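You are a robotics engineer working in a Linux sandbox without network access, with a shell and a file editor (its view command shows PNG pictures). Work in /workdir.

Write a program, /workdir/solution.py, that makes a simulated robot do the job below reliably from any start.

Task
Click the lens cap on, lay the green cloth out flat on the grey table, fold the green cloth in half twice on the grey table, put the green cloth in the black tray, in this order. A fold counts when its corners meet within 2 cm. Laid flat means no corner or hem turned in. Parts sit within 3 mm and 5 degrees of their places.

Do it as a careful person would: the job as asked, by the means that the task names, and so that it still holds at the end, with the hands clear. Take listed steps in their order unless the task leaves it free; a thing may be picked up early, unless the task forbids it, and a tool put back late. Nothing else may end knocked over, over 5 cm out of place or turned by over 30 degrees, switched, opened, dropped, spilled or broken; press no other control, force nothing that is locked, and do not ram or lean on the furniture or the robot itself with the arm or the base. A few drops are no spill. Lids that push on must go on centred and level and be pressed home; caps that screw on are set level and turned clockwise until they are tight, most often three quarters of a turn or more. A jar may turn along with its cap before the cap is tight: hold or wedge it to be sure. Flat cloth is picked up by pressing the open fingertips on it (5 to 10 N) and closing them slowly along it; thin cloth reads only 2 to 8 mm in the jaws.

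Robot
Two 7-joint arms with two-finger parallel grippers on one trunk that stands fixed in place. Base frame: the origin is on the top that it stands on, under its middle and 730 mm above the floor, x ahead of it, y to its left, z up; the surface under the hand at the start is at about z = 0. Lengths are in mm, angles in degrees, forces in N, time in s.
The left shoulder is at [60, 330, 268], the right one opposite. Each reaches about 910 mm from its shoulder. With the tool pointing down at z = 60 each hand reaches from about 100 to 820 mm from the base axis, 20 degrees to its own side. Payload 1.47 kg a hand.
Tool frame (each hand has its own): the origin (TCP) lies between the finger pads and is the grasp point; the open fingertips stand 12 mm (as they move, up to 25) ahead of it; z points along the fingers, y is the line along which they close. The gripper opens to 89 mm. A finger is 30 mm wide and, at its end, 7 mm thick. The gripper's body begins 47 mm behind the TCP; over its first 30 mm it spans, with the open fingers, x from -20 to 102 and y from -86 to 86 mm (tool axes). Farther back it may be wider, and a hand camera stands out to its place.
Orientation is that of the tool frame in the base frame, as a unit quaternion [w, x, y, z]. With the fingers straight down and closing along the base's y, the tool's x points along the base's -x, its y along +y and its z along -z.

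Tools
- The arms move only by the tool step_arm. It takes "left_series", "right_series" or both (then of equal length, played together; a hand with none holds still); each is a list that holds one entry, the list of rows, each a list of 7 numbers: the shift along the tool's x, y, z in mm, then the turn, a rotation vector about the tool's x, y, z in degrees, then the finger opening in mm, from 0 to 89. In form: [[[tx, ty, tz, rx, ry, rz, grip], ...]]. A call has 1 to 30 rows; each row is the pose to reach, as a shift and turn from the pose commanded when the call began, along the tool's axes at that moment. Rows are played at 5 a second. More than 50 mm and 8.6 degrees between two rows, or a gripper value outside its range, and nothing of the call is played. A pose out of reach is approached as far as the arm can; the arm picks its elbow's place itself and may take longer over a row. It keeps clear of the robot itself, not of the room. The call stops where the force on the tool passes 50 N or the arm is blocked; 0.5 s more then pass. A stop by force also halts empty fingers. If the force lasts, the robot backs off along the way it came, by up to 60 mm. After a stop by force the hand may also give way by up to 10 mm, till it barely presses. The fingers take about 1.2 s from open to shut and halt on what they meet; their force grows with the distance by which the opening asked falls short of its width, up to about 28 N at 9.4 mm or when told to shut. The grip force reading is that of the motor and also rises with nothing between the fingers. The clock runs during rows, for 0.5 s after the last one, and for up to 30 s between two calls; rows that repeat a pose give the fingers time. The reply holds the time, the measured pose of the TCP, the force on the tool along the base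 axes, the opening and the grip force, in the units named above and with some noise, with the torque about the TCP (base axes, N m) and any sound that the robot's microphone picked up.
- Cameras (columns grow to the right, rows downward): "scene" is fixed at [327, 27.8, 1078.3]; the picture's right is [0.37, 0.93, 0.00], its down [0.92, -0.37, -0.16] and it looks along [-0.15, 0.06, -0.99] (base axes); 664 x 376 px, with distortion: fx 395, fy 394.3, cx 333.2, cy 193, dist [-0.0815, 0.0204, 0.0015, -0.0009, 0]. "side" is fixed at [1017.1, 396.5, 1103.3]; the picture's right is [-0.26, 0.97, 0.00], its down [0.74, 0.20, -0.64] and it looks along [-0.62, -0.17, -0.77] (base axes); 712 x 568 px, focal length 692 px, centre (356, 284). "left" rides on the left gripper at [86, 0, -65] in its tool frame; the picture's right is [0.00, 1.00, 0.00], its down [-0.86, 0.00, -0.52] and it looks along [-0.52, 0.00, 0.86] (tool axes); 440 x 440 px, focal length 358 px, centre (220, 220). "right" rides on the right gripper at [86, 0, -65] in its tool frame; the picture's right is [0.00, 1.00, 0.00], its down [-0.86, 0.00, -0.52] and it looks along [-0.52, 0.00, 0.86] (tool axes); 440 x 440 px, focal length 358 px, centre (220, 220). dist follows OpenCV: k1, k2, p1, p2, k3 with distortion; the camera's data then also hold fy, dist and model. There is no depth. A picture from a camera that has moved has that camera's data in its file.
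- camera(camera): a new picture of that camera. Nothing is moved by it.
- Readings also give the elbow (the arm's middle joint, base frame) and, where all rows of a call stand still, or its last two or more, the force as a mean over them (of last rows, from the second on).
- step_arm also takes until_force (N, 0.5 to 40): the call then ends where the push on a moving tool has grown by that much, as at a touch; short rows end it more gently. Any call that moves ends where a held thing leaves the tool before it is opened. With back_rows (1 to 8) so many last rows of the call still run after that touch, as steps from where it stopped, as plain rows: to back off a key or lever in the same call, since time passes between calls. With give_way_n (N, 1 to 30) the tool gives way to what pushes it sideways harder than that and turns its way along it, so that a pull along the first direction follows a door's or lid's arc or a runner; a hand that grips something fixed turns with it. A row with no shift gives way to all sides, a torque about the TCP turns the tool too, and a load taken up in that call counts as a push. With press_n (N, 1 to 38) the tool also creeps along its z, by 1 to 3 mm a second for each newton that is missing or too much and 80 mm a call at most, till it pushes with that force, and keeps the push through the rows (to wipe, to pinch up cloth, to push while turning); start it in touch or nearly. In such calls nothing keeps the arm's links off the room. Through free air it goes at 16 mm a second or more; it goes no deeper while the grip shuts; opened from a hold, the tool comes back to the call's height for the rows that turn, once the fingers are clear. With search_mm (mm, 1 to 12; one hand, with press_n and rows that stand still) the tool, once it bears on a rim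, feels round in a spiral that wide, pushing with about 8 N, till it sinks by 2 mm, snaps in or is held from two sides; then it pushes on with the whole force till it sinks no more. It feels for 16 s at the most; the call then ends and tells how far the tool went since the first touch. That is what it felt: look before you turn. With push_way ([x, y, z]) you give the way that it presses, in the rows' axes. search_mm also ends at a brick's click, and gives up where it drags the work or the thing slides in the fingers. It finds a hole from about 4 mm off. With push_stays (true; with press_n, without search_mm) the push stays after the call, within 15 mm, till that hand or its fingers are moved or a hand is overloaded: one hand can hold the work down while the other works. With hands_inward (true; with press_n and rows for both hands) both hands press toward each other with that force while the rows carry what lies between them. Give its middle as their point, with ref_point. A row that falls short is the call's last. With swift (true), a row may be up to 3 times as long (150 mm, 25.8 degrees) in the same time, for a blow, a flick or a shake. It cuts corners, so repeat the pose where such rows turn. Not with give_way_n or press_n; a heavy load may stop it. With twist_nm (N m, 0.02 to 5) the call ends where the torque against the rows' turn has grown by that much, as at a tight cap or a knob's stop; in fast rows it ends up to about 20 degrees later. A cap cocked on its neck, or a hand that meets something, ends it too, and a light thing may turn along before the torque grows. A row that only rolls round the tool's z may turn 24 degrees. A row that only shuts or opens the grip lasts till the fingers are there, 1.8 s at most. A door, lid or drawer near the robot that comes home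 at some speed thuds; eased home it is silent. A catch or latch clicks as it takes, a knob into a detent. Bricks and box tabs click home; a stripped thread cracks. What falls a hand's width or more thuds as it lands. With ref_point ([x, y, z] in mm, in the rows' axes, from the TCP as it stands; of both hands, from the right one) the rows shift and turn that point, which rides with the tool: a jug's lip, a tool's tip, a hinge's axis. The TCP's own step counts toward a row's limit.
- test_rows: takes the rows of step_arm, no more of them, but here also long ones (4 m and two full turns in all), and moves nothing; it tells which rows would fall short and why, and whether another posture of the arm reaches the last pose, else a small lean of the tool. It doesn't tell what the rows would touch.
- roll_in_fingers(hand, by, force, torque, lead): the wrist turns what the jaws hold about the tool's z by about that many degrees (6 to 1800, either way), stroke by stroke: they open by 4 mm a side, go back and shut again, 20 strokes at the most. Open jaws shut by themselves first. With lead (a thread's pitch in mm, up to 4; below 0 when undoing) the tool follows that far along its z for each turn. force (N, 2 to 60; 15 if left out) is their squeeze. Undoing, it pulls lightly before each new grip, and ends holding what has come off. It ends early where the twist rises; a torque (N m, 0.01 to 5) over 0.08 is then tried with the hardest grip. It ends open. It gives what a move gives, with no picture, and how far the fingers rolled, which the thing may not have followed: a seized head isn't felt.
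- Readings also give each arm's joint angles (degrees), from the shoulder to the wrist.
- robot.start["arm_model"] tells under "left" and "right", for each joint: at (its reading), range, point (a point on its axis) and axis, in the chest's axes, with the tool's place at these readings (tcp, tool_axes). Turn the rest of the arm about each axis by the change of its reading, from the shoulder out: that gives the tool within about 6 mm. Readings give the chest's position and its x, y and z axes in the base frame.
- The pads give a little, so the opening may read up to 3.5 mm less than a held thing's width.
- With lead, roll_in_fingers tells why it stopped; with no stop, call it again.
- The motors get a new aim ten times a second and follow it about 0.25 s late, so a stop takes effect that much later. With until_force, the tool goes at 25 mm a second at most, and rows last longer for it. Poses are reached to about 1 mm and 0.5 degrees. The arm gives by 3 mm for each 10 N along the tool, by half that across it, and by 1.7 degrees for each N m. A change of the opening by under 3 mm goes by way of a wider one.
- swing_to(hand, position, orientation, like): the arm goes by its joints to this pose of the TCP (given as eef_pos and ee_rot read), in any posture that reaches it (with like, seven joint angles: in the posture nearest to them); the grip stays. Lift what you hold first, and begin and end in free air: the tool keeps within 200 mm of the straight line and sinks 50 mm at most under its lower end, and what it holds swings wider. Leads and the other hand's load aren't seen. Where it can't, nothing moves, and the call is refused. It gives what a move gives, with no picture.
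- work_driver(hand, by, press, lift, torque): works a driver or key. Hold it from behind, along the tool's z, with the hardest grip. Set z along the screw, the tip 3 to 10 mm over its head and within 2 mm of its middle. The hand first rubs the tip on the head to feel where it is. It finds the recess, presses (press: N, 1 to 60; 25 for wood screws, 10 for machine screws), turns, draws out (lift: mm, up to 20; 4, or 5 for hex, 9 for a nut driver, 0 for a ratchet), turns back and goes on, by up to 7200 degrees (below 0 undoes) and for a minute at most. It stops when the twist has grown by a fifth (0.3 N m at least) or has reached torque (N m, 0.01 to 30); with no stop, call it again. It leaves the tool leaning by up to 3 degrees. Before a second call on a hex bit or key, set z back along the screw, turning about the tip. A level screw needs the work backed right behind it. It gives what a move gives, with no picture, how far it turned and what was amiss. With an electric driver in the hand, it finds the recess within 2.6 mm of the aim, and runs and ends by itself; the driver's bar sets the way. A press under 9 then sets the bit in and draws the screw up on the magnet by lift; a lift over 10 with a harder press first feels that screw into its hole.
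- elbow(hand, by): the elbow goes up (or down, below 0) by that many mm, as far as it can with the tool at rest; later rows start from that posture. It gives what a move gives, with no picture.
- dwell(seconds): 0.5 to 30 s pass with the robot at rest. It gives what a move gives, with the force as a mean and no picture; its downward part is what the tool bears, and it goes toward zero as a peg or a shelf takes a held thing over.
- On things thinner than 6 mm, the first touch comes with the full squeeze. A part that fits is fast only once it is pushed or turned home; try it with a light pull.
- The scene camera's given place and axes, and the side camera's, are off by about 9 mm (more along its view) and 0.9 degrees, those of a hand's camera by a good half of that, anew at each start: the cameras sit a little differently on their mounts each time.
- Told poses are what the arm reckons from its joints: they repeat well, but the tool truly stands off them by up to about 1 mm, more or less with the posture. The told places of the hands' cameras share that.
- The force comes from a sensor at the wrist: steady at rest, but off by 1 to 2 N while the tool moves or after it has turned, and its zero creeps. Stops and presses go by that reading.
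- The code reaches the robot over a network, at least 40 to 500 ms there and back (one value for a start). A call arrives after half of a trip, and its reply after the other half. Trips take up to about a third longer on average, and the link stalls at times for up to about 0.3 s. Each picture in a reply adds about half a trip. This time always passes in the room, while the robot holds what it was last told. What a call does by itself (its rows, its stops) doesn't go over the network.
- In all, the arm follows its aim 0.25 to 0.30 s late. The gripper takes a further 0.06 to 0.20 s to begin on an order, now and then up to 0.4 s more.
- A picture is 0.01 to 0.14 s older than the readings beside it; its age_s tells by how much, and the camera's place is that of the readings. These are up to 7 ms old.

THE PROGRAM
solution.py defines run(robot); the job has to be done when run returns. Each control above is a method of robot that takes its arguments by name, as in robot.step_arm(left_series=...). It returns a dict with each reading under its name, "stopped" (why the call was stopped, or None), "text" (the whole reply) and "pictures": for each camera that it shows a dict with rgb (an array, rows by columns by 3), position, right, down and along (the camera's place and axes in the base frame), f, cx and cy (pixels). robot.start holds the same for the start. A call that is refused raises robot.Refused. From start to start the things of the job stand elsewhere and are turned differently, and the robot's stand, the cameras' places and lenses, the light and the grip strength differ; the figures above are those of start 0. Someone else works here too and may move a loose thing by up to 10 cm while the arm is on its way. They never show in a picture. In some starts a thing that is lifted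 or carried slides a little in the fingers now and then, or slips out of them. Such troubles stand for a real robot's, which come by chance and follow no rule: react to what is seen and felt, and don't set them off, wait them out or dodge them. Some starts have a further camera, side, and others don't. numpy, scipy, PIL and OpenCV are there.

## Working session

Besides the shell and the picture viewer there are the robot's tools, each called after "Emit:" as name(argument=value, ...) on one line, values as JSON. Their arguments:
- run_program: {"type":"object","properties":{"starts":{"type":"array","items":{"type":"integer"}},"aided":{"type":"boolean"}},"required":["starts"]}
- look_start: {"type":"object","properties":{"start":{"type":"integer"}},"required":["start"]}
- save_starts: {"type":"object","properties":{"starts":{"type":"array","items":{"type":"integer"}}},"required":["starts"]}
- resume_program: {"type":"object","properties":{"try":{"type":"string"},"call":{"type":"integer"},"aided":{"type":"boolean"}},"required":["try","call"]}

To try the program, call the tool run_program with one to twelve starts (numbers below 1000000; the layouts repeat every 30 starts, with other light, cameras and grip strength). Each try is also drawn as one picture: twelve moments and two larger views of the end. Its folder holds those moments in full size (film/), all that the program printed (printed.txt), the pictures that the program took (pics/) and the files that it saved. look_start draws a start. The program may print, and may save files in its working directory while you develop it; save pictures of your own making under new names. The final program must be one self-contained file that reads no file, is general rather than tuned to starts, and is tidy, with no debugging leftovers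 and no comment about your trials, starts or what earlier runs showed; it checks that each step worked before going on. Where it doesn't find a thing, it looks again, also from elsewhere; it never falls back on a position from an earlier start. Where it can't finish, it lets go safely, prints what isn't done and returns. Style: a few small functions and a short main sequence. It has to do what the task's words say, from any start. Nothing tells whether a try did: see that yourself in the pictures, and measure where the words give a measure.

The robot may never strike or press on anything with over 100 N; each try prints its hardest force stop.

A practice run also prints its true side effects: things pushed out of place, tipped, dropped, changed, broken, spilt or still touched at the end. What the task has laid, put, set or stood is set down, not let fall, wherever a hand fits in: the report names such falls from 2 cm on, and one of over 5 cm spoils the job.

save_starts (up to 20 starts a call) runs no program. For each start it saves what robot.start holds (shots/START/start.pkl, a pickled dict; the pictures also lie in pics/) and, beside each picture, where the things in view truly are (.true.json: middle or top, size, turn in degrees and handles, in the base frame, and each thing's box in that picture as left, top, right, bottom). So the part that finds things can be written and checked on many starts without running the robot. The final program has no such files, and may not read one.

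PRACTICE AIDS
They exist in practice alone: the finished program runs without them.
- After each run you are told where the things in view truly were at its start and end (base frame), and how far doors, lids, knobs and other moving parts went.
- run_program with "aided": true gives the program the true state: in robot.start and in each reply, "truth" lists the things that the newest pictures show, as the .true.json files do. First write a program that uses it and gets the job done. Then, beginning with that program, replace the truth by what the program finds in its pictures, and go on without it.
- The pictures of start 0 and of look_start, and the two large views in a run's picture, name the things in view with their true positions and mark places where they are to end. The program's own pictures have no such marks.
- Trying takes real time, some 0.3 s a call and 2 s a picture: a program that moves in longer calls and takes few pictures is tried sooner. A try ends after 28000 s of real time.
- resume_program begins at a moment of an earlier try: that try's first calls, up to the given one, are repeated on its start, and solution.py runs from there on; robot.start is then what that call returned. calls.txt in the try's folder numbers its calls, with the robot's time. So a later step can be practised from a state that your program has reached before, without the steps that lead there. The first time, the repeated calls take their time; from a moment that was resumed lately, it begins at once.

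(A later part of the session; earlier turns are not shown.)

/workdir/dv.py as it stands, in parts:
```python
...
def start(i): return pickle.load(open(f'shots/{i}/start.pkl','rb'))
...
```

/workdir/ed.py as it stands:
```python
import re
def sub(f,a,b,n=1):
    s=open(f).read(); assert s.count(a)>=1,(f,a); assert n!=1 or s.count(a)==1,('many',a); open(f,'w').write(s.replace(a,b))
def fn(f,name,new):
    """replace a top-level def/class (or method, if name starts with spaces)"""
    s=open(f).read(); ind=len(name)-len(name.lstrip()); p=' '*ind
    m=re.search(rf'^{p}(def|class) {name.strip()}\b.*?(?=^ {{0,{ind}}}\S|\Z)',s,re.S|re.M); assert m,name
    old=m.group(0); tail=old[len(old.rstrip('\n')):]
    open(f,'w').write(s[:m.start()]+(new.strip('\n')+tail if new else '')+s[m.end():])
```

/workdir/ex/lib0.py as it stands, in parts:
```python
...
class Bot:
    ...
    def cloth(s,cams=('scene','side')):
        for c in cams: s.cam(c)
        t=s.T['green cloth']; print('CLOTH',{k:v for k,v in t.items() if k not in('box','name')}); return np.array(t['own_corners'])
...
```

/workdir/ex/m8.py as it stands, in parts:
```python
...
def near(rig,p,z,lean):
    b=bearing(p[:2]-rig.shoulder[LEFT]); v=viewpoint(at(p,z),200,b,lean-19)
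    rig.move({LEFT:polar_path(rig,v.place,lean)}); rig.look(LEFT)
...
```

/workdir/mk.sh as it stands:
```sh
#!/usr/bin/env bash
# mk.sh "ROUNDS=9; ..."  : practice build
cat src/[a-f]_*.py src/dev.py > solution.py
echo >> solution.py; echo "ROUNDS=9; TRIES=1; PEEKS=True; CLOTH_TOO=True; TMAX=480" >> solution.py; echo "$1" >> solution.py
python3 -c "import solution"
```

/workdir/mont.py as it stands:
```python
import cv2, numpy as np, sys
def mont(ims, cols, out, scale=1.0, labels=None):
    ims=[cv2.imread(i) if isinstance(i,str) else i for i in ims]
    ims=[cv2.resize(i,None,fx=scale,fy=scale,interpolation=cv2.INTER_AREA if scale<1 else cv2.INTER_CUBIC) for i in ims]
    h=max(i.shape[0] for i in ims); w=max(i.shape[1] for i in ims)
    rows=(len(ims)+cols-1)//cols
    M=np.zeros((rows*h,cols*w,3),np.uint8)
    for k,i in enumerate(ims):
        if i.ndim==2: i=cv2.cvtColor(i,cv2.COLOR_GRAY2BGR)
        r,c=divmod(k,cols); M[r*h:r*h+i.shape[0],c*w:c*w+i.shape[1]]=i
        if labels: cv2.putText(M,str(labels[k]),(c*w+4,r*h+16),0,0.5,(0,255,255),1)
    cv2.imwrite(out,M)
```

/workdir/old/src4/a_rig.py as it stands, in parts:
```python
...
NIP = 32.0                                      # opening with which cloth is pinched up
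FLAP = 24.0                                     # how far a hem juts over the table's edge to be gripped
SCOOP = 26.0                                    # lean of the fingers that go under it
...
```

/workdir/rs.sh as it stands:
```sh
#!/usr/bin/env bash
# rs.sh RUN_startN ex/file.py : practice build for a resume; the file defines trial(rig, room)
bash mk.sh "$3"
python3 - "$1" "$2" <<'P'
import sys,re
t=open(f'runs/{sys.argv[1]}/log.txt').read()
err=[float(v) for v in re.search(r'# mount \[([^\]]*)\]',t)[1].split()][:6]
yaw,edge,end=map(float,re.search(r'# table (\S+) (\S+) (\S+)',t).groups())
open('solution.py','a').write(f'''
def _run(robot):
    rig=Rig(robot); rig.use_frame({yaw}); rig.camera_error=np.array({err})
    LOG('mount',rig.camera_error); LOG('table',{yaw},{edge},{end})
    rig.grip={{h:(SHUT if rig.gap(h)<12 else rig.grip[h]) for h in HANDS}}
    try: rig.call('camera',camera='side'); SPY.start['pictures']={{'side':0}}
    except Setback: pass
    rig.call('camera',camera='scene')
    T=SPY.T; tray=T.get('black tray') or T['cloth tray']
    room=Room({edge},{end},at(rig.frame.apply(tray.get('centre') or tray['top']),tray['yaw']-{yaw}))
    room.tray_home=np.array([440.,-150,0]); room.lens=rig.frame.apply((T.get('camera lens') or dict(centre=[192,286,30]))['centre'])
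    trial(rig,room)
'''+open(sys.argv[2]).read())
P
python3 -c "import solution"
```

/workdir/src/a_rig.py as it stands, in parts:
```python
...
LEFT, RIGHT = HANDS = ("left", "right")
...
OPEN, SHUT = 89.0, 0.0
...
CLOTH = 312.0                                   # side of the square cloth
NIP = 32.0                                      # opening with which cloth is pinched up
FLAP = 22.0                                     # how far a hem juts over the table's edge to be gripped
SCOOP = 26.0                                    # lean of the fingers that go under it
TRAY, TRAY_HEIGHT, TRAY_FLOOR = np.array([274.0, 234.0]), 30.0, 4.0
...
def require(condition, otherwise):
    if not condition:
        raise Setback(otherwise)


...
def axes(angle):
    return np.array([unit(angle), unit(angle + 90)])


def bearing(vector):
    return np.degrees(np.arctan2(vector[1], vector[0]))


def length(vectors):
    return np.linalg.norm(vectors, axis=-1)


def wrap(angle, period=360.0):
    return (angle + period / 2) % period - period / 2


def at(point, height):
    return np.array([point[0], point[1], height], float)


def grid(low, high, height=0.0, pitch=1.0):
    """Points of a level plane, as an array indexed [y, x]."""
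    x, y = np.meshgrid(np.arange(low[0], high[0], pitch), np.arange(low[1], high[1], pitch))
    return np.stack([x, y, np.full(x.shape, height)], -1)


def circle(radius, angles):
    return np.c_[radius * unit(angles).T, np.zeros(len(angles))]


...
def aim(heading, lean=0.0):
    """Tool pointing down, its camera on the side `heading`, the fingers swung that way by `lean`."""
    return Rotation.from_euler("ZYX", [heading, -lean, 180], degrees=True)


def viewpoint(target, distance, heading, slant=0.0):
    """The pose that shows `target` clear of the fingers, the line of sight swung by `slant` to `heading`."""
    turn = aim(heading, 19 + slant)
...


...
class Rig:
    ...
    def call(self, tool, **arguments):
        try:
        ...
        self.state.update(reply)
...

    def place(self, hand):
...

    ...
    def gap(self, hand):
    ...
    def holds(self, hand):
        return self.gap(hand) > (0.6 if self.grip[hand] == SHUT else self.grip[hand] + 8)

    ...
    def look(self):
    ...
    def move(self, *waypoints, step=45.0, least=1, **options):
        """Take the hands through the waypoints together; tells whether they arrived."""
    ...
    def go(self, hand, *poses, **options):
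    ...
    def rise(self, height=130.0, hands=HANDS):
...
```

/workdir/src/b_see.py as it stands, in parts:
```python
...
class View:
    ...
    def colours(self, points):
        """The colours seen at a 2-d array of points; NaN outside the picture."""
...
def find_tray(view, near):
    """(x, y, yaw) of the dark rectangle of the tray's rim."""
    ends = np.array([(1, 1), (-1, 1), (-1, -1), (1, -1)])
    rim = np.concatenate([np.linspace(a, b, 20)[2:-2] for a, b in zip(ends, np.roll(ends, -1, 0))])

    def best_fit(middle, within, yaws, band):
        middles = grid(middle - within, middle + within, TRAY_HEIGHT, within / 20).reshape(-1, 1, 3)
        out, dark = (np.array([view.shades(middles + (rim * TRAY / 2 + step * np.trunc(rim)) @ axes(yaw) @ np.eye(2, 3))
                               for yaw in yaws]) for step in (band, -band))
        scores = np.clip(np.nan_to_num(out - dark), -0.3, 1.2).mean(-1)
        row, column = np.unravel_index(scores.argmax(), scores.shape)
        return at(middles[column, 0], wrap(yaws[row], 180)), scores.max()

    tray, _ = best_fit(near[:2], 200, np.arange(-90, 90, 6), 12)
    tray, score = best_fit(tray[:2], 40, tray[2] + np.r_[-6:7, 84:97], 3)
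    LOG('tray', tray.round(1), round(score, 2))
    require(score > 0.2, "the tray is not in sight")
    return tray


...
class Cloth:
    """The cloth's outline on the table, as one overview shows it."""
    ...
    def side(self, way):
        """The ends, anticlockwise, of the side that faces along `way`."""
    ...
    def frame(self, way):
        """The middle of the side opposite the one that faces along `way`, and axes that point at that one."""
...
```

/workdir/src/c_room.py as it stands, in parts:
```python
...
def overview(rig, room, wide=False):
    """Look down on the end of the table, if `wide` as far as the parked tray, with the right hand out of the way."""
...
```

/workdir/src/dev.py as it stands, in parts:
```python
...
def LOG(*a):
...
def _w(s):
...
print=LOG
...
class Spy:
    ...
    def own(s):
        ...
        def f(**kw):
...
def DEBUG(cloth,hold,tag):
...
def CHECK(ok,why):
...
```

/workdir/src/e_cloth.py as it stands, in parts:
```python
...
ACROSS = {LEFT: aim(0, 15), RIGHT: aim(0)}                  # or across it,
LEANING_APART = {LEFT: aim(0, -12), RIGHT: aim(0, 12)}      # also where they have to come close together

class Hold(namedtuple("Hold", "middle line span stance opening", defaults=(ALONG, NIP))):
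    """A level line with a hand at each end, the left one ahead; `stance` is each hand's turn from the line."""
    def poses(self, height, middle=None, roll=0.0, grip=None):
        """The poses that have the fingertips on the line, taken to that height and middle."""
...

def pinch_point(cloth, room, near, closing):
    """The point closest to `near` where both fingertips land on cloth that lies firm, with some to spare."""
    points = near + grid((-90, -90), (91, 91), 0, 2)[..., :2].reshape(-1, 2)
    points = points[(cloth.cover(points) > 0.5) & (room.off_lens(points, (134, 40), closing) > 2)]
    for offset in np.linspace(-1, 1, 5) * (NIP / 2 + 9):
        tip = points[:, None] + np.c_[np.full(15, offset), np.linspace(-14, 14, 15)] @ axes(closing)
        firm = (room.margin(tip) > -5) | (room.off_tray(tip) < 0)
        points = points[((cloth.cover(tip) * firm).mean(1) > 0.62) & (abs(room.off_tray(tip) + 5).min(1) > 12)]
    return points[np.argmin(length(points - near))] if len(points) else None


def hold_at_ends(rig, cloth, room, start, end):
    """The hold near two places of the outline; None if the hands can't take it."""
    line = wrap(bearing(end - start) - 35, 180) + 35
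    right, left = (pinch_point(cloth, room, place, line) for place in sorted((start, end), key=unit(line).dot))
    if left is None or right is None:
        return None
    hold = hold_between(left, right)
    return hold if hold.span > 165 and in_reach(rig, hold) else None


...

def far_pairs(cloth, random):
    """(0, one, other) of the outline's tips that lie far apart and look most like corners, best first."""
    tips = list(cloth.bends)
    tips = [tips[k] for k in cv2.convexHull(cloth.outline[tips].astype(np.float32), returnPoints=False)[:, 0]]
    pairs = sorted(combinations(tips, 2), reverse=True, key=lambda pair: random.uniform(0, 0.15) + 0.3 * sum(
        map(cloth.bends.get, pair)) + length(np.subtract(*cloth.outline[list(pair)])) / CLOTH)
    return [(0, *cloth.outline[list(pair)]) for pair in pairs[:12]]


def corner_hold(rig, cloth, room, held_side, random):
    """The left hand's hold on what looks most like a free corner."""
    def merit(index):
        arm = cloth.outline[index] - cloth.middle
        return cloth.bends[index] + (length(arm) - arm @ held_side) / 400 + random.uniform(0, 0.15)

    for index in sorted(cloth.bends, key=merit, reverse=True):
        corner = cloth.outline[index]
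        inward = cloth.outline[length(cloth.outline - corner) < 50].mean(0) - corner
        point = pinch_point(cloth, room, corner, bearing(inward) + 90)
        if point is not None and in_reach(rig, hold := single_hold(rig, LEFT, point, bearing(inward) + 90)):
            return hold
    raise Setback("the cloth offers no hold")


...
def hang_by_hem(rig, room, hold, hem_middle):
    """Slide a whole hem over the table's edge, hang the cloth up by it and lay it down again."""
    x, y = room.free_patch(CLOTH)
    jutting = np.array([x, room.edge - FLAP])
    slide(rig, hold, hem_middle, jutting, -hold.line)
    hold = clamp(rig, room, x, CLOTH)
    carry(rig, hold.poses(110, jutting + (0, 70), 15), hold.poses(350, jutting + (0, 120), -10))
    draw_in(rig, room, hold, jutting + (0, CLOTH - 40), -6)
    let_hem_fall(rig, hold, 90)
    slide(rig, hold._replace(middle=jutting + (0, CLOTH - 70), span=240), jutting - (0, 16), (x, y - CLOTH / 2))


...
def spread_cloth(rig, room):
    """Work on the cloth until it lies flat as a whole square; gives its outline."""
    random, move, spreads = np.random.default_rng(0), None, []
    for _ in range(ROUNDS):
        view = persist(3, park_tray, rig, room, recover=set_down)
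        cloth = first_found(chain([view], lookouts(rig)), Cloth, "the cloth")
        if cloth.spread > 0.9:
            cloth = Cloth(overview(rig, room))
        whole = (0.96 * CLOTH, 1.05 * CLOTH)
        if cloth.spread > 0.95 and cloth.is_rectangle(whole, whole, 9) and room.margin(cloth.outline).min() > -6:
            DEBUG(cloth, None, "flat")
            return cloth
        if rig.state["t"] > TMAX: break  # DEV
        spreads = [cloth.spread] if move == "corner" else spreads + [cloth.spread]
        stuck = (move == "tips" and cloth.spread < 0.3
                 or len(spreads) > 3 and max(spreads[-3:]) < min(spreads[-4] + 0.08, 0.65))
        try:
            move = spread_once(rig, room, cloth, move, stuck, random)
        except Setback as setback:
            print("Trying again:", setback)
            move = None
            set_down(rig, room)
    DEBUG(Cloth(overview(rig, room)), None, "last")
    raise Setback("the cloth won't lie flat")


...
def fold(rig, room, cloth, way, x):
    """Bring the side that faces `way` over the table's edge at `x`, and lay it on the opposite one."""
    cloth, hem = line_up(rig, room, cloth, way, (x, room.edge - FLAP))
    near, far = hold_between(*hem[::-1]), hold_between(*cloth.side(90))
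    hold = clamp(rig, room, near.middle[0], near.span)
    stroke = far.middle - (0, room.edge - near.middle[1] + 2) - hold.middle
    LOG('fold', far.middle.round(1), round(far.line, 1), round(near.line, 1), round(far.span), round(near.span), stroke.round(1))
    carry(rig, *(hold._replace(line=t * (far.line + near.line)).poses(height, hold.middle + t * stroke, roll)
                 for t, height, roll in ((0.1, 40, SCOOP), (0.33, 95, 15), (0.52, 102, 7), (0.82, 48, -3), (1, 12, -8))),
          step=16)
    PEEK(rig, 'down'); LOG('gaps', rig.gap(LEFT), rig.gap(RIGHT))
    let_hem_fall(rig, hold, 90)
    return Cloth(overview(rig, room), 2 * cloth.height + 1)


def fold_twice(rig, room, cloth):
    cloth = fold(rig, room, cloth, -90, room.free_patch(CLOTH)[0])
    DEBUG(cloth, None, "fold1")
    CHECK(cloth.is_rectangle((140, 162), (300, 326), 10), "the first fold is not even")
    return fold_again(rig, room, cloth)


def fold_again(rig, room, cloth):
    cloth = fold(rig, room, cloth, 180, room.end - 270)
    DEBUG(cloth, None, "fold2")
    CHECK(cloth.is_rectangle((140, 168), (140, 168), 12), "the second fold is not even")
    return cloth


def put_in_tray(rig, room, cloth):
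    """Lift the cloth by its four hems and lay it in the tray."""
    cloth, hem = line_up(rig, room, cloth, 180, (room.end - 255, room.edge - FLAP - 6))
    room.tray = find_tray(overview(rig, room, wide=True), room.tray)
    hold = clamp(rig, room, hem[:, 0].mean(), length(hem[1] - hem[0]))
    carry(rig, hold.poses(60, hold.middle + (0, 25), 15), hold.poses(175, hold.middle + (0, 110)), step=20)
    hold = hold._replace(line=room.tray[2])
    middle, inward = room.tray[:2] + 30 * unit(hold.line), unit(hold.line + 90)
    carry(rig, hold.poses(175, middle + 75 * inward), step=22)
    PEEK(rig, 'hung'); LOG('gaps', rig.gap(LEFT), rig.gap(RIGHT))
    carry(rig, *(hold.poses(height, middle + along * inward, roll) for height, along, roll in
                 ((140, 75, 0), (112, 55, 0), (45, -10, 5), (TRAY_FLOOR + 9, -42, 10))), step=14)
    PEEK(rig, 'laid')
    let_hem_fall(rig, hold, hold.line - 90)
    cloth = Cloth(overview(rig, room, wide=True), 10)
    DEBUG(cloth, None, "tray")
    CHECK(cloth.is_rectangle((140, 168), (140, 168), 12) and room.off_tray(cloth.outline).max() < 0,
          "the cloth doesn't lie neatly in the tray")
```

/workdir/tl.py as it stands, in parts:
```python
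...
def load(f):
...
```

```bash
cd /workdir; python3 - <<'E'
from ed import *
b='src/b_see.py'; e='src/e_cloth.py'; a='src/a_rig.py'
sub(b,"np.arange(-90, 90, 6), 12)","np.arange(-42, 43, 6), 12)")
sub(b,"tray[2] + np.r_[-6:7, 84:97], 3)","tray[2] + np.arange(-8, 9), 3)")
sub(b,"wrap(yaws[row], 180)","yaws[row]")
sub(b,"of the dark rectangle of the tray's rim.","of the dark rectangle of the tray's rim, which lies lengthwise on the table.")
sub(a,"(0.6 if self.grip","(1.0 if self.grip")
sub(a,"FLAP = 22.0","FLAP = 24.0"); sub(a,"SCOOP = 26.0","SCOOP = 30.0")
sub(e,"{LEFT: aim(0, -12), RIGHT: aim(0, 12)}      #","{LEFT: aim(0, -8), RIGHT: aim(0, 20)}       #")
fn(e,'clamp','''
def clamp(rig, room, hem):
    """Take a side that juts over the table's edge near its ends, with one finger of each hand under all layers."""
    (right, _), (left, _) = hem
    right, left, stance = (right + 25, left - 25, ACROSS) if left - right > 220 else (right + 25, left - 10, LEANING_APART)
    hold = Hold(np.array([(right + left) / 2, room.edge]), 0, max(left - right, 120), stance)
    flap = room.edge - hem[:, 1].mean()

    def lower_finger_at(inward, height, opening):
        inward, height = (inward, height) + (opening / 2, -12.5 * (opening / OPEN) ** 3) @ axes(SCOOP)
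        return hold.poses(height, hold.middle + (0, inward), SCOOP, opening)

    rig.rise()
    rig.move(hold.poses(110, hold.middle, 10, 88), lower_finger_at(-18 - flap, 14, 88))
    require(rig.move(lower_finger_at(10 - flap, -33, 88), step=25), "the fingers don't get under the hem")
    PEEK(rig, 'under')
    rig.move(lower_finger_at(-9, -18, 88), lower_finger_at(-8, 0, 72),
             *(lower_finger_at(-7, 7.5, opening) for opening in (54, 36, 18, SHUT)), least=4)
    PEEK(rig, 'clamped', 1)
    LOG('gaps', rig.gap(LEFT), rig.gap(RIGHT), 'F', *(rig.frame.apply(rig.state[h + '_wrist_force']).round() for h in HANDS))
    require(all(map(rig.holds, HANDS)), "the fingers missed the hem")
    return hold
''')
sub(e,"hold = clamp(rig, room, x, CLOTH)","hold = clamp(rig, room, jutting + [(-CLOTH / 2, 0), (CLOTH / 2, 0)])")
sub(e,"""    hold = clamp(rig, room, near.middle[0], near.span)
    stroke = far.middle - (0, room.edge - near.middle[1] + 2) - hold.middle
""","""    hold = clamp(rig, room, hem)
    stroke = far.middle - near.middle - (0, 2 * (room.edge - near.middle[1]))
""")
sub(e,"clamp(rig, room, hem[:, 0].mean(), length(hem[1] - hem[0]))","clamp(rig, room, hem)")
sub(e,"(room.end - 255, room.edge - FLAP - 6)","(room.end - 270, room.edge - FLAP - 4)")
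fn('src/dev.py','PEEK','''
def PEEK(rig,tag,hands=0):
    if SPY.T and PEEKS:
        rig.call('camera',camera='side' if 'side' in SPY.start['pictures'] else 'scene'); c=np.array(SPY.own()[0]); _w(f'PEEK {SPY.n} {tag} {SPY.own()} max {length(c[:,None]-c).max():.0f}')
        for h in HANDS if hands else ():
            p=rig.call('camera',camera=h)['pictures'][h]
            cv2.imwrite(f'c{SPY.n:03d}_{tag}_{h[0]}.png',np.asarray(p['rgb'])[...,::-1])
''')
import glob,json
print(sorted(round(x['yaw']-45) for f in glob.glob('shots/*/pics/*scene.true.json') for x in (lambda j: j if isinstance(j,list) else j.get('things',j))(json.load(open(f))) if x['name']=='black tray'))
E
cat > ex/f3.py <<'E'
def trial(rig,room):
    put_in_tray(rig,room,Cloth(overview(rig,room),11))
E
bash rs.sh 024_start4 ex/f3.py
```

```text
[-12, -12, -9, -6, -6, -5, -5, -5, -5, -5, -3, -3, -2, -1, -1, -1, -1, -1, -1, 0, 0, 0, 1, 4, 6, 6, 6, 6, 6, 6, 7, 7, 7, 9, 10, 10, 10, 11]
```

Emit:
resume_program(try="029_start4", call=196, aided=true)

```text
start 4: the program ran to its end; ended at 376 s after 31 calls; force stops 0; side effects: cloth tray was pushed out of place; picture: runs/030_start4/film.png
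truly, at the start (base frame, mm): camera lens middle [246.0, 433.0, 30.0], turned 69.0 degrees; lens cap middle [188.0, 297.0, 8.0], turned 32.0 degrees; green cloth middle [453.0, 235.0, 29.0], its own corners [[377.0, 220.0, 5.0], [459.0, 240.0, 5.0], [584.0, 263.0, 1.0], [407.0, 258.0, 23.0]], 19% lying open; grey table top [-7.0, 35.0, 0.0], turned 45.0 degrees; cloth tray top [370.0, 137.0, 4.0], turned 52.0 degrees; black tray middle [370.0, 137.0, 15.0], turned 52.0 degrees
truly, at the end (base frame, mm): camera lens middle [247.0, 433.0, 30.0], turned 69.0 degrees; lens cap middle [247.0, 433.0, 60.0], turned 75.0 degrees; green cloth middle [263.0, -59.0, 9.0], its own corners [[270.0, -160.0, 19.0], [260.0, -165.0, 13.0], [256.0, -166.0, 14.0], [256.0, -159.0, 15.0]], 25% lying open; grey table top [-7.0, 35.0, 0.0], turned 45.0 degrees; cloth tray top [249.0, -78.0, 4.0], turned 44.0 degrees; black tray middle [249.0, -78.0, 15.0], turned 44.0 degrees
```

```bash
cd /workdir; grep -E "^(#|PEEK|CLOTH)|>>" runs/030_start4/log.txt | sed 's/, /,/g' | cut -c1-190; python3 - <<'E'
from mont import *
import glob
fs=sorted(glob.glob('runs/030_start4/c*.png'))+sorted(glob.glob('runs/030_start4/d*.jpg'))
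mont([cv2.resize(cv2.imread(f),(440,440)) if f.endswith('png') else cv2.imread(f)[60:500,40:480] if f==fs[-1] else cv2.imread(f)[60:500,160:600] for f in fs],5,'v/a.png',0.8,['']*len(fs))
E
```

```text
# mount [ 1.02 -2.26  4.37 -0.21 -0.13  0.37]
# table 44.5 -322.0 657.0
# edge [[-86.6,321.9],[-83.7,167.4]] 88.9
8  >> stopped in row 3 (left hand): the held thing left the tool; the commanded pose is now the measured one
CLOTH 11 t=339 fold-edge sp 0.25 | ([[320,-356,2],[310,-356,-6],[308,-353,-5],[312,-349,1]],0.26,18.0) [4,8,10,11,13,14]
# edge [[-73.7,-2.5],[80.7,2.2]] -1.8
# tray [ 124.9 -230.2    0. ] 0.51
PEEK 16 under ([[320,-356,2],[310,-356,-6],[308,-353,-5],[312,-349,1]],0.26,18.0) max 14
PEEK 18 clamped ([[325,-345,35],[313,-345,26],[312,-344,28],[315,-342,27]],0.24,35.0) max 15
# gaps 6.5 6.5 F [-1.  1.  1.] [0. 0. 2.]
PEEK 23 hung ([[84,-153,204],[71,-156,198],[71,-155,199],[74,-153,196]],0.08,204.0) max 15
# gaps 4.5 5.5
PEEK 25 laid ([[82,-274,41],[69,-277,32],[69,-276,33],[72,-274,30]],0.22,45.0) max 16
CLOTH 31 t=376 tray sp 0.27 | ([[78,-304,19],[67,-301,13],[64,-298,14],[69,-293,15]],0.25,32.0) [4,7,8,13,15,16]
# rect [153,161,162,166] 8 6
```

View /workdir/v/a.png

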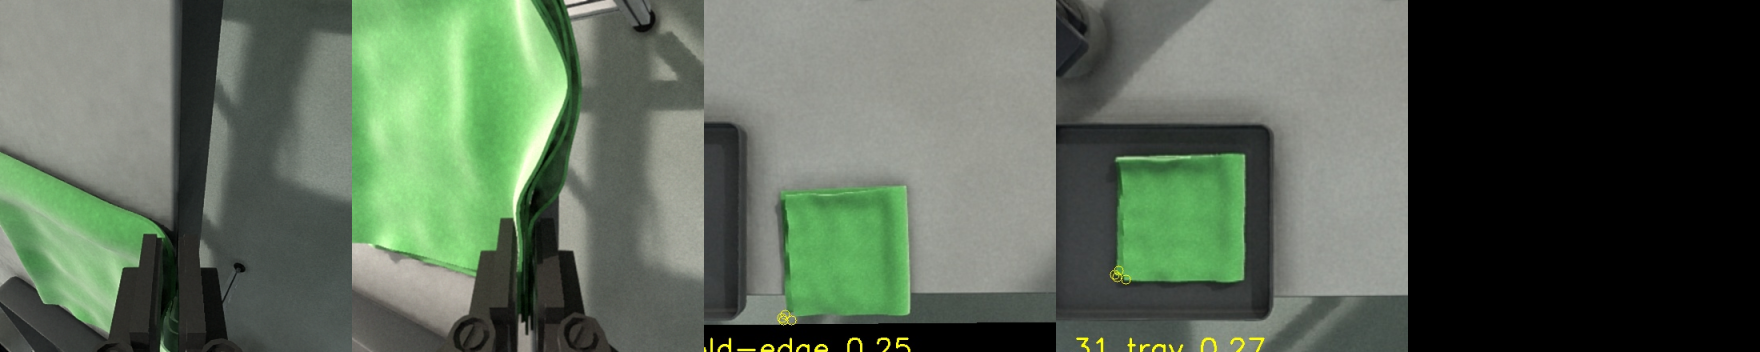

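```bash
cd /workdir; python3 - <<'E'
from ed import *
e='src/e_cloth.py'
sub(e,"def pinch_point(cloth, room, near, closing):","def pinch_point(cloth, room, near, closing, spare):")
sub(e,"(NIP / 2 + 9):","(NIP / 2 + spare):")
sub(e,"def hold_at_ends(rig, cloth, room, start, end):","def hold_at_ends(rig, cloth, room, start, end, spare):")
sub(e,"(pinch_point(cloth, room, place, line) for","(pinch_point(cloth, room, place, line, spare) for")
fn(e,'far_pairs','''
def far_pairs(cloth, held_side, random):
    """(0, one, other) of the outline's tips that lie far apart and look most like free corners, best first."""
    def merit(pair):
        ends = cloth.outline[list(pair)]
        return (length(ends[1] - ends[0]) / CLOTH + 0.3 * sum(map(cloth.bends.get, pair))
                - (ends.mean(0) - cloth.middle) @ held_side / 160 + random.uniform(0, 0.15))

    tips = list(cloth.bends)
    tips = [tips[k] for k in cv2.convexHull(cloth.outline[tips].astype(np.float32), returnPoints=False)[:, 0]]
    return [(0, *cloth.outline[list(pair)]) for pair in sorted(combinations(tips, 2), key=merit, reverse=True)[:12]]
''')
sub(e,"def corner_hold(rig, cloth, room, held_side, random):","def corner_hold(rig, cloth, room, held_side, spare, random):")
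sub(e,"corner, bearing(inward) + 90)\n","corner, bearing(inward) + 90, spare)\n")
sub(e,"far_pairs(cloth, random)\n","far_pairs(cloth, held_side, random)\n    spare = random.uniform(12, 30) if last_move == \"miss\" else 9\n")
sub(e,"hold_at_ends(rig, cloth, room, start, end):\n            DEBUG","hold_at_ends(rig, cloth, room, start, end, spare):\n            DEBUG")
sub(e,"corner_hold(rig, cloth, room, held_side, random)\n","corner_hold(rig, cloth, room, held_side, spare, random)\n")
sub(e,"            move = None\n","            move = \"miss\"\n")
# close-ups for practice
sub(e,'''    DEBUG(cloth, None, "fold1")\n''','''    DEBUG(cloth, None, "fold1"); CLOSEUP(rig, cloth.side(90), 'f1')\n''')
sub(e,'''    DEBUG(cloth, None, "fold2")\n''','''    DEBUG(cloth, None, "fold2"); CLOSEUP(rig, cloth.side(90)[1:], 'f2')\n''')
open('src/dev.py','a').write('''
def CLOSEUP(rig,points,tag):
    for p in points if PEEKS else ():
        rig.go(LEFT,viewpoint(at(p,0),260,-90,-6))
        v=rig.look(); im=np.nan_to_num(v.colours(grid(p-55,p+55,6,0.25)))[::-1,:,::-1].astype(np.uint8).copy()
        for c in SPY.own()[0]:
            c=np.array(c,float); c=v.place+(c-v.place)*(6-v.place[2])/(c[2]-v.place[2]); cv2.circle(im,(int(220+4*(c[0]-p[0])),int(220-4*(c[1]-p[1]))),4,(0,255,255),1)
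        cv2.imwrite(f'u{SPY.n:03d}_{tag}.png',im)
''')
E
bash mk.sh "ROUNDS=24; TMAX=640; TRIES=1; PEEKS=True"
```

```text
(no output)
```

Emit:
run_program(starts=[42,43,44,45,46,47,48,49,50,51,52,53], aided=true)

```text
start 42: the program ran to its end; ended at 495 s after 252 calls; force stops 0; side effects: none; picture: runs/031_start42/film.png
truly, at the start (base frame, mm): camera lens middle [194.0, 183.0, 30.0], turned -93.0 degrees; lens cap middle [292.0, 359.0, 8.0], turned -45.0 degrees; green cloth middle [446.0, 242.0, 24.0], its own corners [[375.0, 216.0, 5.0], [446.0, 256.0, 5.0], [587.0, 257.0, 5.0], [378.0, 275.0, 5.0]], 26% lying open; grey table top [-7.0, 35.0, 0.0], turned 45.0 degrees; cloth tray top [463.0, 224.0, 4.0], turned 51.0 degrees; black tray middle [463.0, 224.0, 15.0], turned 51.0 degrees
truly, at the end (base frame, mm): camera lens middle [182.0, 194.0, 30.0], turned -91.0 degrees; lens cap middle [182.0, 194.0, 60.0], turned -113.0 degrees; green cloth middle [478.0, 248.0, 10.0], its own corners [[485.0, 144.0, 10.0], [476.0, 146.0, 8.0], [488.0, 139.0, 6.0], [492.0, 144.0, 12.0]], 25% lying open; grey table top [-7.0, 35.0, 0.0], turned 45.0 degrees; cloth tray top [466.0, 226.0, 4.0], turned 51.0 degrees

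start 43: the program ran to its end; ended at 555 s after 263 calls; force stops 0; side effects: none; picture: runs/031_start43/film.png
truly, at the start (base frame, mm): camera lens middle [189.0, 241.0, 30.0], turned -47.0 degrees; lens cap middle [149.0, 495.0, 8.0], turned -62.0 degrees; green cloth middle [458.0, 229.0, 24.0], its own corners [[376.0, 218.0, 5.0], [452.0, 259.0, 5.0], [592.0, 284.0, 1.0], [503.0, 155.0, 5.0]], 24% lying open; grey table top [-7.0, 35.0, 0.0], turned 45.0 degrees; cloth tray top [393.0, 165.0, 4.0], turned 52.0 degrees; black tray middle [393.0, 165.0, 15.0], turned 52.0 degrees
truly, at the end (base frame, mm): camera lens middle [173.0, 256.0, 30.0], turned -48.0 degrees; lens cap middle [173.0, 256.0, 60.0], turned -144.0 degrees; green cloth middle [397.0, 179.0, 10.0], its own corners [[420.0, 79.0, 21.0], [411.0, 81.0, 22.0], [410.0, 80.0, 17.0], [418.0, 85.0, 5.0]], 25% lying open; grey table top [-7.0, 35.0, 0.0], turned 45.0 degrees; cloth tray top [391.0, 168.0, 4.0], turned 52.0 degrees

start 44: the program ran to its end; ended at 418 s after 206 calls; force stops 0; side effects: none; picture: runs/031_start44/film.png
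truly, at the start (base frame, mm): camera lens middle [156.0, 454.0, 30.0], turned -100.0 degrees; lens cap middle [158.0, 231.0, 8.0], turned -129.0 degrees; green cloth middle [445.0, 239.0, 25.0], its own corners [[376.0, 218.0, 5.0], [442.0, 260.0, 5.0], [581.0, 233.0, 21.0], [364.0, 297.0, 5.0]], 26% lying open; grey table top [-7.0, 35.0, 0.0], turned 45.0 degrees; cloth tray top [430.0, 210.0, 4.0], turned 36.0 degrees; black tray middle [430.0, 210.0, 15.0], turned 36.0 degrees
truly, at the end (base frame, mm): camera lens middle [157.0, 455.0, 30.0], turned -100.0 degrees; lens cap middle [157.0, 455.0, 60.0], turned 4.0 degrees; green cloth middle [447.0, 224.0, 9.0], its own corners [[440.0, 122.0, 10.0], [449.0, 125.0, 18.0], [440.0, 117.0, 5.0], [438.0, 118.0, 7.0]], 26% lying open; grey table top [-7.0, 35.0, 0.0], turned 45.0 degrees; cloth tray top [430.0, 212.0, 4.0], turned 36.0 degrees

start 45: the program ran to its end; ended at 707 s after 383 calls; force stops 0; side effects: pressed on window with the arm or base; picture: runs/031_start45/film.png
truly, at the start (base frame, mm): camera lens middle [49.0, 194.0, 30.0], turned -86.0 degrees; lens cap middle [240.0, 444.0, 8.0], turned 15.0 degrees; green cloth middle [452.0, 233.0, 29.0], its own corners [[370.0, 206.0, 5.0], [444.0, 262.0, 5.0], [595.0, 292.0, 1.0], [387.0, 235.0, 58.0]], 20% lying open; grey table top [-7.0, 35.0, 0.0], turned 45.0 degrees; cloth tray top [343.0, 182.0, 4.0], turned 51.0 degrees; black tray middle [343.0, 182.0, 15.0], turned 51.0 degrees
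truly, at the end (base frame, mm): camera lens middle [49.0, 194.0, 30.0], turned -86.0 degrees; lens cap middle [49.0, 194.0, 60.0], turned -113.0 degrees; green cloth middle [354.0, 190.0, 10.0], its own corners [[365.0, 91.0, 5.0], [378.0, 90.0, 15.0], [377.0, 90.0, 19.0], [369.0, 92.0, 15.0]], 26% lying open; grey table top [-7.0, 35.0, 0.0], turned 45.0 degrees; cloth tray top [339.0, 182.0, 4.0], turned 51.0 degrees

start 46: the program ran to its end; ended at 390 s after 224 calls; force stops 0; side effects: none; picture: runs/031_start46/film.png
truly, at the start (base frame, mm): camera lens middle [134.0, 242.0, 30.0], turned 44.0 degrees; lens cap middle [268.0, 334.0, 8.0], turned -137.0 degrees; green cloth middle [451.0, 240.0, 28.0], its own corners [[375.0, 196.0, 5.0], [453.0, 254.0, 1.0], [593.0, 292.0, 1.0], [393.0, 300.0, 14.0]], 22% lying open; grey table top [-7.0, 35.0, 0.0], turned 45.0 degrees; cloth tray top [365.0, 126.0, 4.0], turned 46.0 degrees; black tray middle [365.0, 126.0, 15.0], turned 46.0 degrees
truly, at the end (base frame, mm): camera lens middle [134.0, 242.0, 30.0], turned 44.0 degrees; lens cap middle [134.0, 242.0, 60.0], turned 172.0 degrees; green cloth middle [390.0, 139.0, 10.0], its own corners [[393.0, 37.0, 24.0], [388.0, 40.0, 22.0], [385.0, 40.0, 21.0], [398.0, 41.0, 5.0]], 26% lying open; grey table top [-7.0, 35.0, 0.0], turned 45.0 degrees; cloth tray top [367.0, 128.0, 4.0], turned 46.0 degrees

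start 47: the program ran to its end; ended at 380 s after 216 calls; force stops 0; side effects: none; picture: runs/031_start47/film.png
truly, at the start (base frame, mm): camera lens middle [225.0, 405.0, 30.0], turned -98.0 degrees; lens cap middle [263.0, 310.0, 8.0], turned -53.0 degrees; green cloth middle [452.0, 232.0, 27.0], its own corners [[377.0, 218.0, 5.0], [457.0, 251.0, 5.0], [590.0, 271.0, 1.0], [421.0, 259.0, 27.0]], 19% lying open; grey table top [-7.0, 35.0, 0.0], turned 45.0 degrees; cloth tray top [397.0, 159.0, 4.0], turned 55.0 degrees; black tray middle [397.0, 159.0, 15.0], turned 55.0 degrees
truly, at the end (base frame, mm): camera lens middle [225.0, 405.0, 30.0], turned -99.0 degrees; lens cap middle [225.0, 405.0, 60.0], turned -54.0 degrees; green cloth middle [407.0, 179.0, 10.0], its own corners [[432.0, 79.0, 5.0], [419.0, 80.0, 10.0], [417.0, 74.0, 6.0], [424.0, 76.0, 6.0]], 26% lying open; grey table top [-7.0, 35.0, 0.0], turned 45.0 degrees; cloth tray top [396.0, 161.0, 4.0], turned 55.0 degrees

start 48: the program ran to its end; ended at 192 s after 140 calls; force stops 0; side effects: none; picture: runs/031_start48/film.png
truly, at the start (base frame, mm): camera lens middle [231.0, 349.0, 30.0], turned 117.0 degrees; lens cap middle [164.0, 270.0, 8.0], turned 170.0 degrees; green cloth middle [445.0, 243.0, 23.0], its own corners [[374.0, 218.0, 5.0], [447.0, 258.0, 5.0], [586.0, 273.0, 2.0], [368.0, 298.0, 5.0]], 26% lying open; grey table top [-7.0, 35.0, 0.0], turned 45.0 degrees; cloth tray top [397.0, 215.0, 4.0], turned 56.0 degrees; black tray middle [397.0, 215.0, 15.0], turned 56.0 degrees
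truly, at the end (base frame, mm): camera lens middle [231.0, 349.0, 30.0], turned 117.0 degrees; lens cap middle [164.0, 270.0, 8.0], turned 170.0 degrees; green cloth middle [445.0, 243.0, 23.0], its own corners [[374.0, 218.0, 5.0], [447.0, 258.0, 5.0], [586.0, 273.0, 2.0], [368.0, 298.0, 5.0]], 26% lying open; grey table top [-7.0, 35.0, 0.0], turned 45.0 degrees; cloth tray top [397.0, 215.0, 4.0], turned 56.0 degrees; black tray middle [397.0, 215.0, 15.0], turned 56.0 degrees

start 49: the program ran to its end; ended at 428 s after 226 calls; force stops 0; side effects: none; picture: runs/031_start49/film.png
truly, at the start (base frame, mm): camera lens middle [192.0, 286.0, 30.0], turned 10.0 degrees; lens cap middle [244.0, 454.0, 8.0], turned -122.0 degrees; green cloth middle [448.0, 241.0, 27.0], its own corners [[371.0, 213.0, 5.0], [446.0, 260.0, 5.0], [594.0, 288.0, 1.0], [381.0, 272.0, 5.0]], 25% lying open; grey table top [-7.0, 35.0, 0.0], turned 45.0 degrees; cloth tray top [401.0, 160.0, 4.0], turned 55.0 degrees; black tray middle [401.0, 160.0, 15.0], turned 55.0 degrees
truly, at the end (base frame, mm): camera lens middle [191.0, 286.0, 30.0], turned 10.0 degrees; lens cap middle [191.0, 286.0, 60.0], turned -172.0 degrees; green cloth middle [407.0, 182.0, 9.0], its own corners [[429.0, 81.0, 12.0], [427.0, 80.0, 11.0], [420.0, 76.0, 7.0], [426.0, 78.0, 5.0]], 26% lying open; grey table top [-7.0, 35.0, 0.0], turned 45.0 degrees; cloth tray top [398.0, 160.0, 4.0], turned 55.0 degrees

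start 50: the program ran to its end; ended at 583 s after 282 calls; force stops 0; side effects: none; picture: runs/031_start50/film.png
truly, at the start (base frame, mm): camera lens middle [133.0, 199.0, 30.0], turned 17.0 degrees; lens cap middle [211.0, 384.0, 8.0], turned 46.0 degrees; green cloth middle [449.0, 232.0, 28.0], its own corners [[376.0, 218.0, 5.0], [456.0, 248.0, 5.0], [577.0, 241.0, 27.0], [397.0, 246.0, 21.0]], 19% lying open; grey table top [-7.0, 35.0, 0.0], turned 45.0 degrees; cloth tray top [418.0, 222.0, 4.0], turned 40.0 degrees; black tray middle [418.0, 222.0, 15.0], turned 40.0 degrees
truly, at the end (base frame, mm): camera lens middle [133.0, 199.0, 30.0], turned 17.0 degrees; lens cap middle [133.0, 199.0, 60.0], turned -35.0 degrees; green cloth middle [425.0, 257.0, 10.0], its own corners [[421.0, 143.0, 9.0], [409.0, 155.0, 7.0], [413.0, 157.0, 14.0], [435.0, 155.0, 11.0]], 26% lying open; grey table top [-7.0, 35.0, 0.0], turned 45.0 degrees; cloth tray top [418.0, 224.0, 4.0], turned 40.0 degrees

start 51: the program ran to its end; ended at 543 s after 285 calls; force stops 0; side effects: none; picture: runs/031_start51/film.png
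truly, at the start (base frame, mm): camera lens middle [262.0, 355.0, 30.0], turned -33.0 degrees; lens cap middle [159.0, 257.0, 8.0], turned -20.0 degrees; green cloth middle [450.0, 234.0, 26.0], its own corners [[376.0, 218.0, 5.0], [448.0, 253.0, 5.0], [588.0, 263.0, 18.0], [392.0, 277.0, 5.0]], 21% lying open; grey table top [-7.0, 35.0, 0.0], turned 45.0 degrees; cloth tray top [398.0, 208.0, 4.0], turned 54.0 degrees; black tray middle [398.0, 208.0, 15.0], turned 54.0 degrees
truly, at the end (base frame, mm): camera lens middle [262.0, 354.0, 30.0], turned -33.0 degrees; lens cap middle [262.0, 354.0, 60.0], turned 68.0 degrees; green cloth middle [408.0, 231.0, 11.0], its own corners [[424.0, 130.0, 5.0], [443.0, 136.0, 9.0], [415.0, 123.0, 5.0], [410.0, 127.0, 11.0]], 26% lying open; grey table top [-7.0, 35.0, 0.0], turned 45.0 degrees; cloth tray top [395.0, 209.0, 4.0], turned 54.0 degrees

start 52: the program ran to its end; ended at 347 s after 190 calls; force stops 0; side effects: pressed on window with the arm or base; picture: runs/031_start52/film.png
truly, at the start (base frame, mm): camera lens middle [215.0, 178.0, 30.0], turned 135.0 degrees; lens cap middle [258.0, 295.0, 8.0], turned 179.0 degrees; green cloth middle [442.0, 238.0, 25.0], its own corners [[377.0, 219.0, 5.0], [453.0, 250.0, 5.0], [590.0, 275.0, 10.0], [368.0, 253.0, 5.0]], 26% lying open; cloth tray top [454.0, 224.0, 4.0], turned 45.0 degrees; black tray middle [454.0, 224.0, 15.0], turned 45.0 degrees
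truly, at the end (base frame, mm): camera lens middle [185.0, 189.0, 30.0], turned 154.0 degrees; lens cap middle [185.0, 189.0, 60.0], turned 134.0 degrees; green cloth middle [468.0, 246.0, 10.0], its own corners [[471.0, 137.0, 5.0], [475.0, 142.0, 9.0], [466.0, 140.0, 5.0], [462.0, 143.0, 6.0]], 26% lying open; grey table top [-7.0, 35.0, 0.0], turned 45.0 degrees; cloth tray top [453.0, 227.0, 4.0], turned 45.0 degrees

start 53: the program ran to its end; ended at 450 s after 209 calls; force stops 0; side effects: none; picture: runs/031_start53/film.png
truly, at the start (base frame, mm): camera lens middle [159.0, 272.0, 30.0], turned -2.0 degrees; lens cap middle [322.0, 463.0, 8.0], turned 13.0 degrees; green cloth middle [453.0, 236.0, 28.0], its own corners [[377.0, 220.0, 5.0], [462.0, 254.0, 5.0], [595.0, 277.0, 1.0], [418.0, 263.0, 14.0]], 20% lying open; grey table top [-7.0, 35.0, 0.0], turned 45.0 degrees; cloth tray top [355.0, 171.0, 4.0], turned 39.0 degrees; black tray middle [355.0, 171.0, 15.0], turned 39.0 degrees
truly, at the end (base frame, mm): camera lens middle [159.0, 272.0, 30.0], turned -2.0 degrees; lens cap middle [159.0, 272.0, 60.0], turned -45.0 degrees; green cloth middle [399.0, 210.0, 17.0], its own corners [[382.0, 99.0, 5.0], [331.0, 202.0, 22.0], [367.0, 171.0, 9.0], [378.0, 176.0, 5.0]], 23% lying open; grey table top [-7.0, 35.0, 0.0], turned 45.0 degrees; cloth tray top [353.0, 172.0, 4.0], turned 39.0 degrees
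```

```bash
cd /workdir; cat > sm.py <<'E'
import sys,glob,re
run=sys.argv[1]
st=sys.argv[2].split(',') if len(sys.argv)>2 else sorted((d.split('start')[1] for d in glob.glob(f'runs/{run}_*')),key=int)
for s in st:
    o=[]
    for l in open(f'runs/{run}_start{s}/log.txt'):
        m=re.match(r'CLOTH (\d+) t=(\d+) (\S+).* sp (\S+) \| (.*)',l)
        if m:
            n,t,tag,sp,r=m.groups()
            if tag=='fold-edge': o.append('e')
            elif tag in('fold1','fold2','tray'):
                d=re.search(r'\) \[(.*)\]',r); d=d[1].split(', ') if d else ['?']*6
                o.append(f"{tag.upper()}@{n}[{','.join(d[:2] if tag=='fold1' else d[-1:])}]")
            elif tag in('flat','last'): o.append(f'{tag.upper()}@{n},t{t}')
            else: o.append(f'{tag}{sp[1:] if sp[0]=="0" else sp}')
        elif re.match(r'# (Trying|Gave|CRASH|CHECK)',l): o.append('<'+l[2:].strip().replace('Trying again: ','').replace('the ','')[:50]+'>')
        elif 'REFUSED' in l or ('>>' in l and not re.search('felt|in reach|snap|fall short',l)): o.append('{'+l.strip()[:70]+'}')
    print(s,':',' '.join(o))
E
python3 sm.py 031
```

```text
42 : corner.27 tips.37 <cloth is not in fingers> tips.36 <cloth is not in fingers> tips.36 tips.53 hem.83 FLAT@154,t300 e FOLD1@178[6,16] {181  >> the left upper arm leant on something, up to 40 N | stopped in} e FOLD2@206[17] {207  >> the left upper arm leant on something, up to 80 N | stopped in} {213  >> stopped in row 3 (left hand): the held thing left the tool; th} e e TRAY@243[16]
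43 : <cap is not in fingers> tips.25 tips.42 tips.42 tips.50 tips.60 hem.64 FLAT@173,t366 e FOLD1@197[7,9] {200  >> the left upper arm leant on something, up to 82 N | stopped in} {202  >> the left upper arm leant on something, up to 24 N} e FOLD2@225[10] {226  >> the left upper arm leant on something, up to 90 N | stopped in} e TRAY@254[19]
44 : <cap is not in fingers> tips.28 hem.71 FLAT@115,t227 e FOLD1@139[4,20] {142  >> the left upper arm leant on something, up to 85 N | stopped in} e FOLD2@167[20] {168  >> the left upper arm leant on something, up to 74 N | stopped in} {174  >> stopped in row 3 (left hand): the held thing left the tool; th} e TRAY@197[18]
45 : tips.21 <cloth is not in fingers> tips.22 <cloth is not in fingers> tips.22 {92  >> stopped in row 3 (left hand): the held thing left the tool; the} <cloth is not in fingers> corner.22 tips.35 {119  >> stopped in row 3 (right hand): the held thing left the tool; t} <cloth is not in fingers> tips.36 tips.46 tips.54 tips.57 tips.42 corner.51 <cloth is not in fingers> corner.51 <cloth is not in fingers> tips.51 tips.67 hem.82 iron1.01 FLAT@292,t541 e FOLD1@316[12,14] {319  >> the left upper arm leant on something, up to 282 N | stopped i} {321  >> the left upper arm leant on something, up to 30 N} e FOLD2@344[17] {345  >> the left upper arm leant on something, up to 85 N | stopped in} {351  >> stopped in row 3 (left hand): the held thing left the tool; th} e TRAY@374[19]
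46 : tips.25 <cloth is not in fingers> tips.27 tips.79 hem.79 FLAT@134,t227 e FOLD1@158[6,15] {161  >> the left upper arm leant on something, up to 63 N | stopped in} e FOLD2@186[10] {187  >> the left upper arm leant on something, up to 136 N | stopped i} {189  >> the left upper arm leant on something, up to 6 N} e TRAY@215[20]
47 : tips.21 tips.47 hem.85 FLAT@112,t195 e FOLD1@136[10,11] {139  >> the left upper arm leant on something, up to 62 N | stopped in} e FOLD2@164[10] {165  >> the left upper arm leant on something, up to 86 N | stopped in} e e e TRAY@207[16]
48 : {25  >> left hand out of reach, approached as far as the arm can: row 1} {26  >> left hand out of reach, approached as far as the arm can: row 1} <fingers met something> {41  >> left hand out of reach, approached as far as the arm can: row 1} {42  >> left hand out of reach, approached as far as the arm can: row 1} <fingers met something> {57  >> left hand out of reach, approached as far as the arm can: row 1} {58  >> left hand out of reach, approached as far as the arm can: row 1} <fingers met something> {73  >> left hand out of reach, approached as far as the arm can: row 1} {74  >> left hand out of reach, approached as far as the arm can: row 1} <fingers met something> {89  >> left hand out of reach, approached as far as the arm can: row 1} {90  >> left hand out of reach, approached as far as the arm can: row 1} <fingers met something> {105  >> left hand out of reach, approached as far as the arm can: row } {106  >> left hand out of reach, approached as far as the arm can: row } <fingers met something> {121  >> left hand out of reach, approached as far as the arm can: row } {122  >> left hand out of reach, approached as far as the arm can: row } <fingers met something> {137  >> left hand out of reach, approached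 as far as the arm can: row } {138  >> left hand out of reach, approached as far as the arm can: row } <Gave up, as fingers met something. Not done: click>
49 : tips.27 tips.32 hem.85 FLAT@114,t214 e FOLD1@138[5,7] {141  >> the left upper arm leant on something, up to 68 N | stopped in} e FOLD2@166[12] {167  >> the left upper arm leant on something, up to 58 N | stopped in} {173  >> stopped in row 3 (left hand): the held thing left the tool; th} e e e e TRAY@217[11]
50 : corner.19 tips.30 <cloth is not in fingers> tips.30 tips.33 tips.43 {119  >> stopped in row 2 (left hand): the held thing left the tool; th} <cloth is not in fingers> tips.45 tips.63 tips.72 iron.96 FLAT@185,t389 e FOLD1@209[11,14] {212  >> the left upper arm leant on something, up to 87 N | stopped in} e FOLD2@237[22] {238  >> the left upper arm leant on something, up to 86 N | stopped in} e e {266  >> right hand out of reach, approached as far as the arm can: row} TRAY@273[27]
51 : corner.23 tips.32 tips.52 <cloth is not in fingers> tips.52 <cloth is not in fingers> tips.41 tips.66 hem.86 FLAT@172,t335 e FOLD1@196[7,8] {199  >> the left upper arm leant on something, up to 75 N | stopped in} e FOLD2@224[20] {225  >> the left upper arm leant on something, up to 100 N | stopped i} {231  >> stopped in row 3 (left hand): the held thing left the tool; th} e {239  >> stopped in row 3 (left hand): the held thing left the tool; th} e e e TRAY@276[34] <CHECK FAILS cloth doesn't lie neatly in tray>
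52 : tips.28 hem.72 FLAT@99,t175 e FOLD1@123[6,7] {126  >> the left upper arm leant on something, up to 294 N | stopped i} {128  >> the left upper arm leant on something, up to 47 N} e FOLD2@151[10] {152  >> the left upper arm leant on something, up to 86 N | stopped in} {158  >> stopped in row 3 (left hand): the held thing left the tool; th} e TRAY@181[13]
53 : tips.19 tips.48 hem.87 FLAT@112,t240 e FOLD1@136[9,11] {139  >> the left upper arm leant on something, up to 77 N | stopped in} e FOLD2@164[19] {165  >> the left upper arm leant on something, up to 146 N | stopped i} e e TRAY@200[117] <CHECK FAILS cloth doesn't lie neatly in tray>
```

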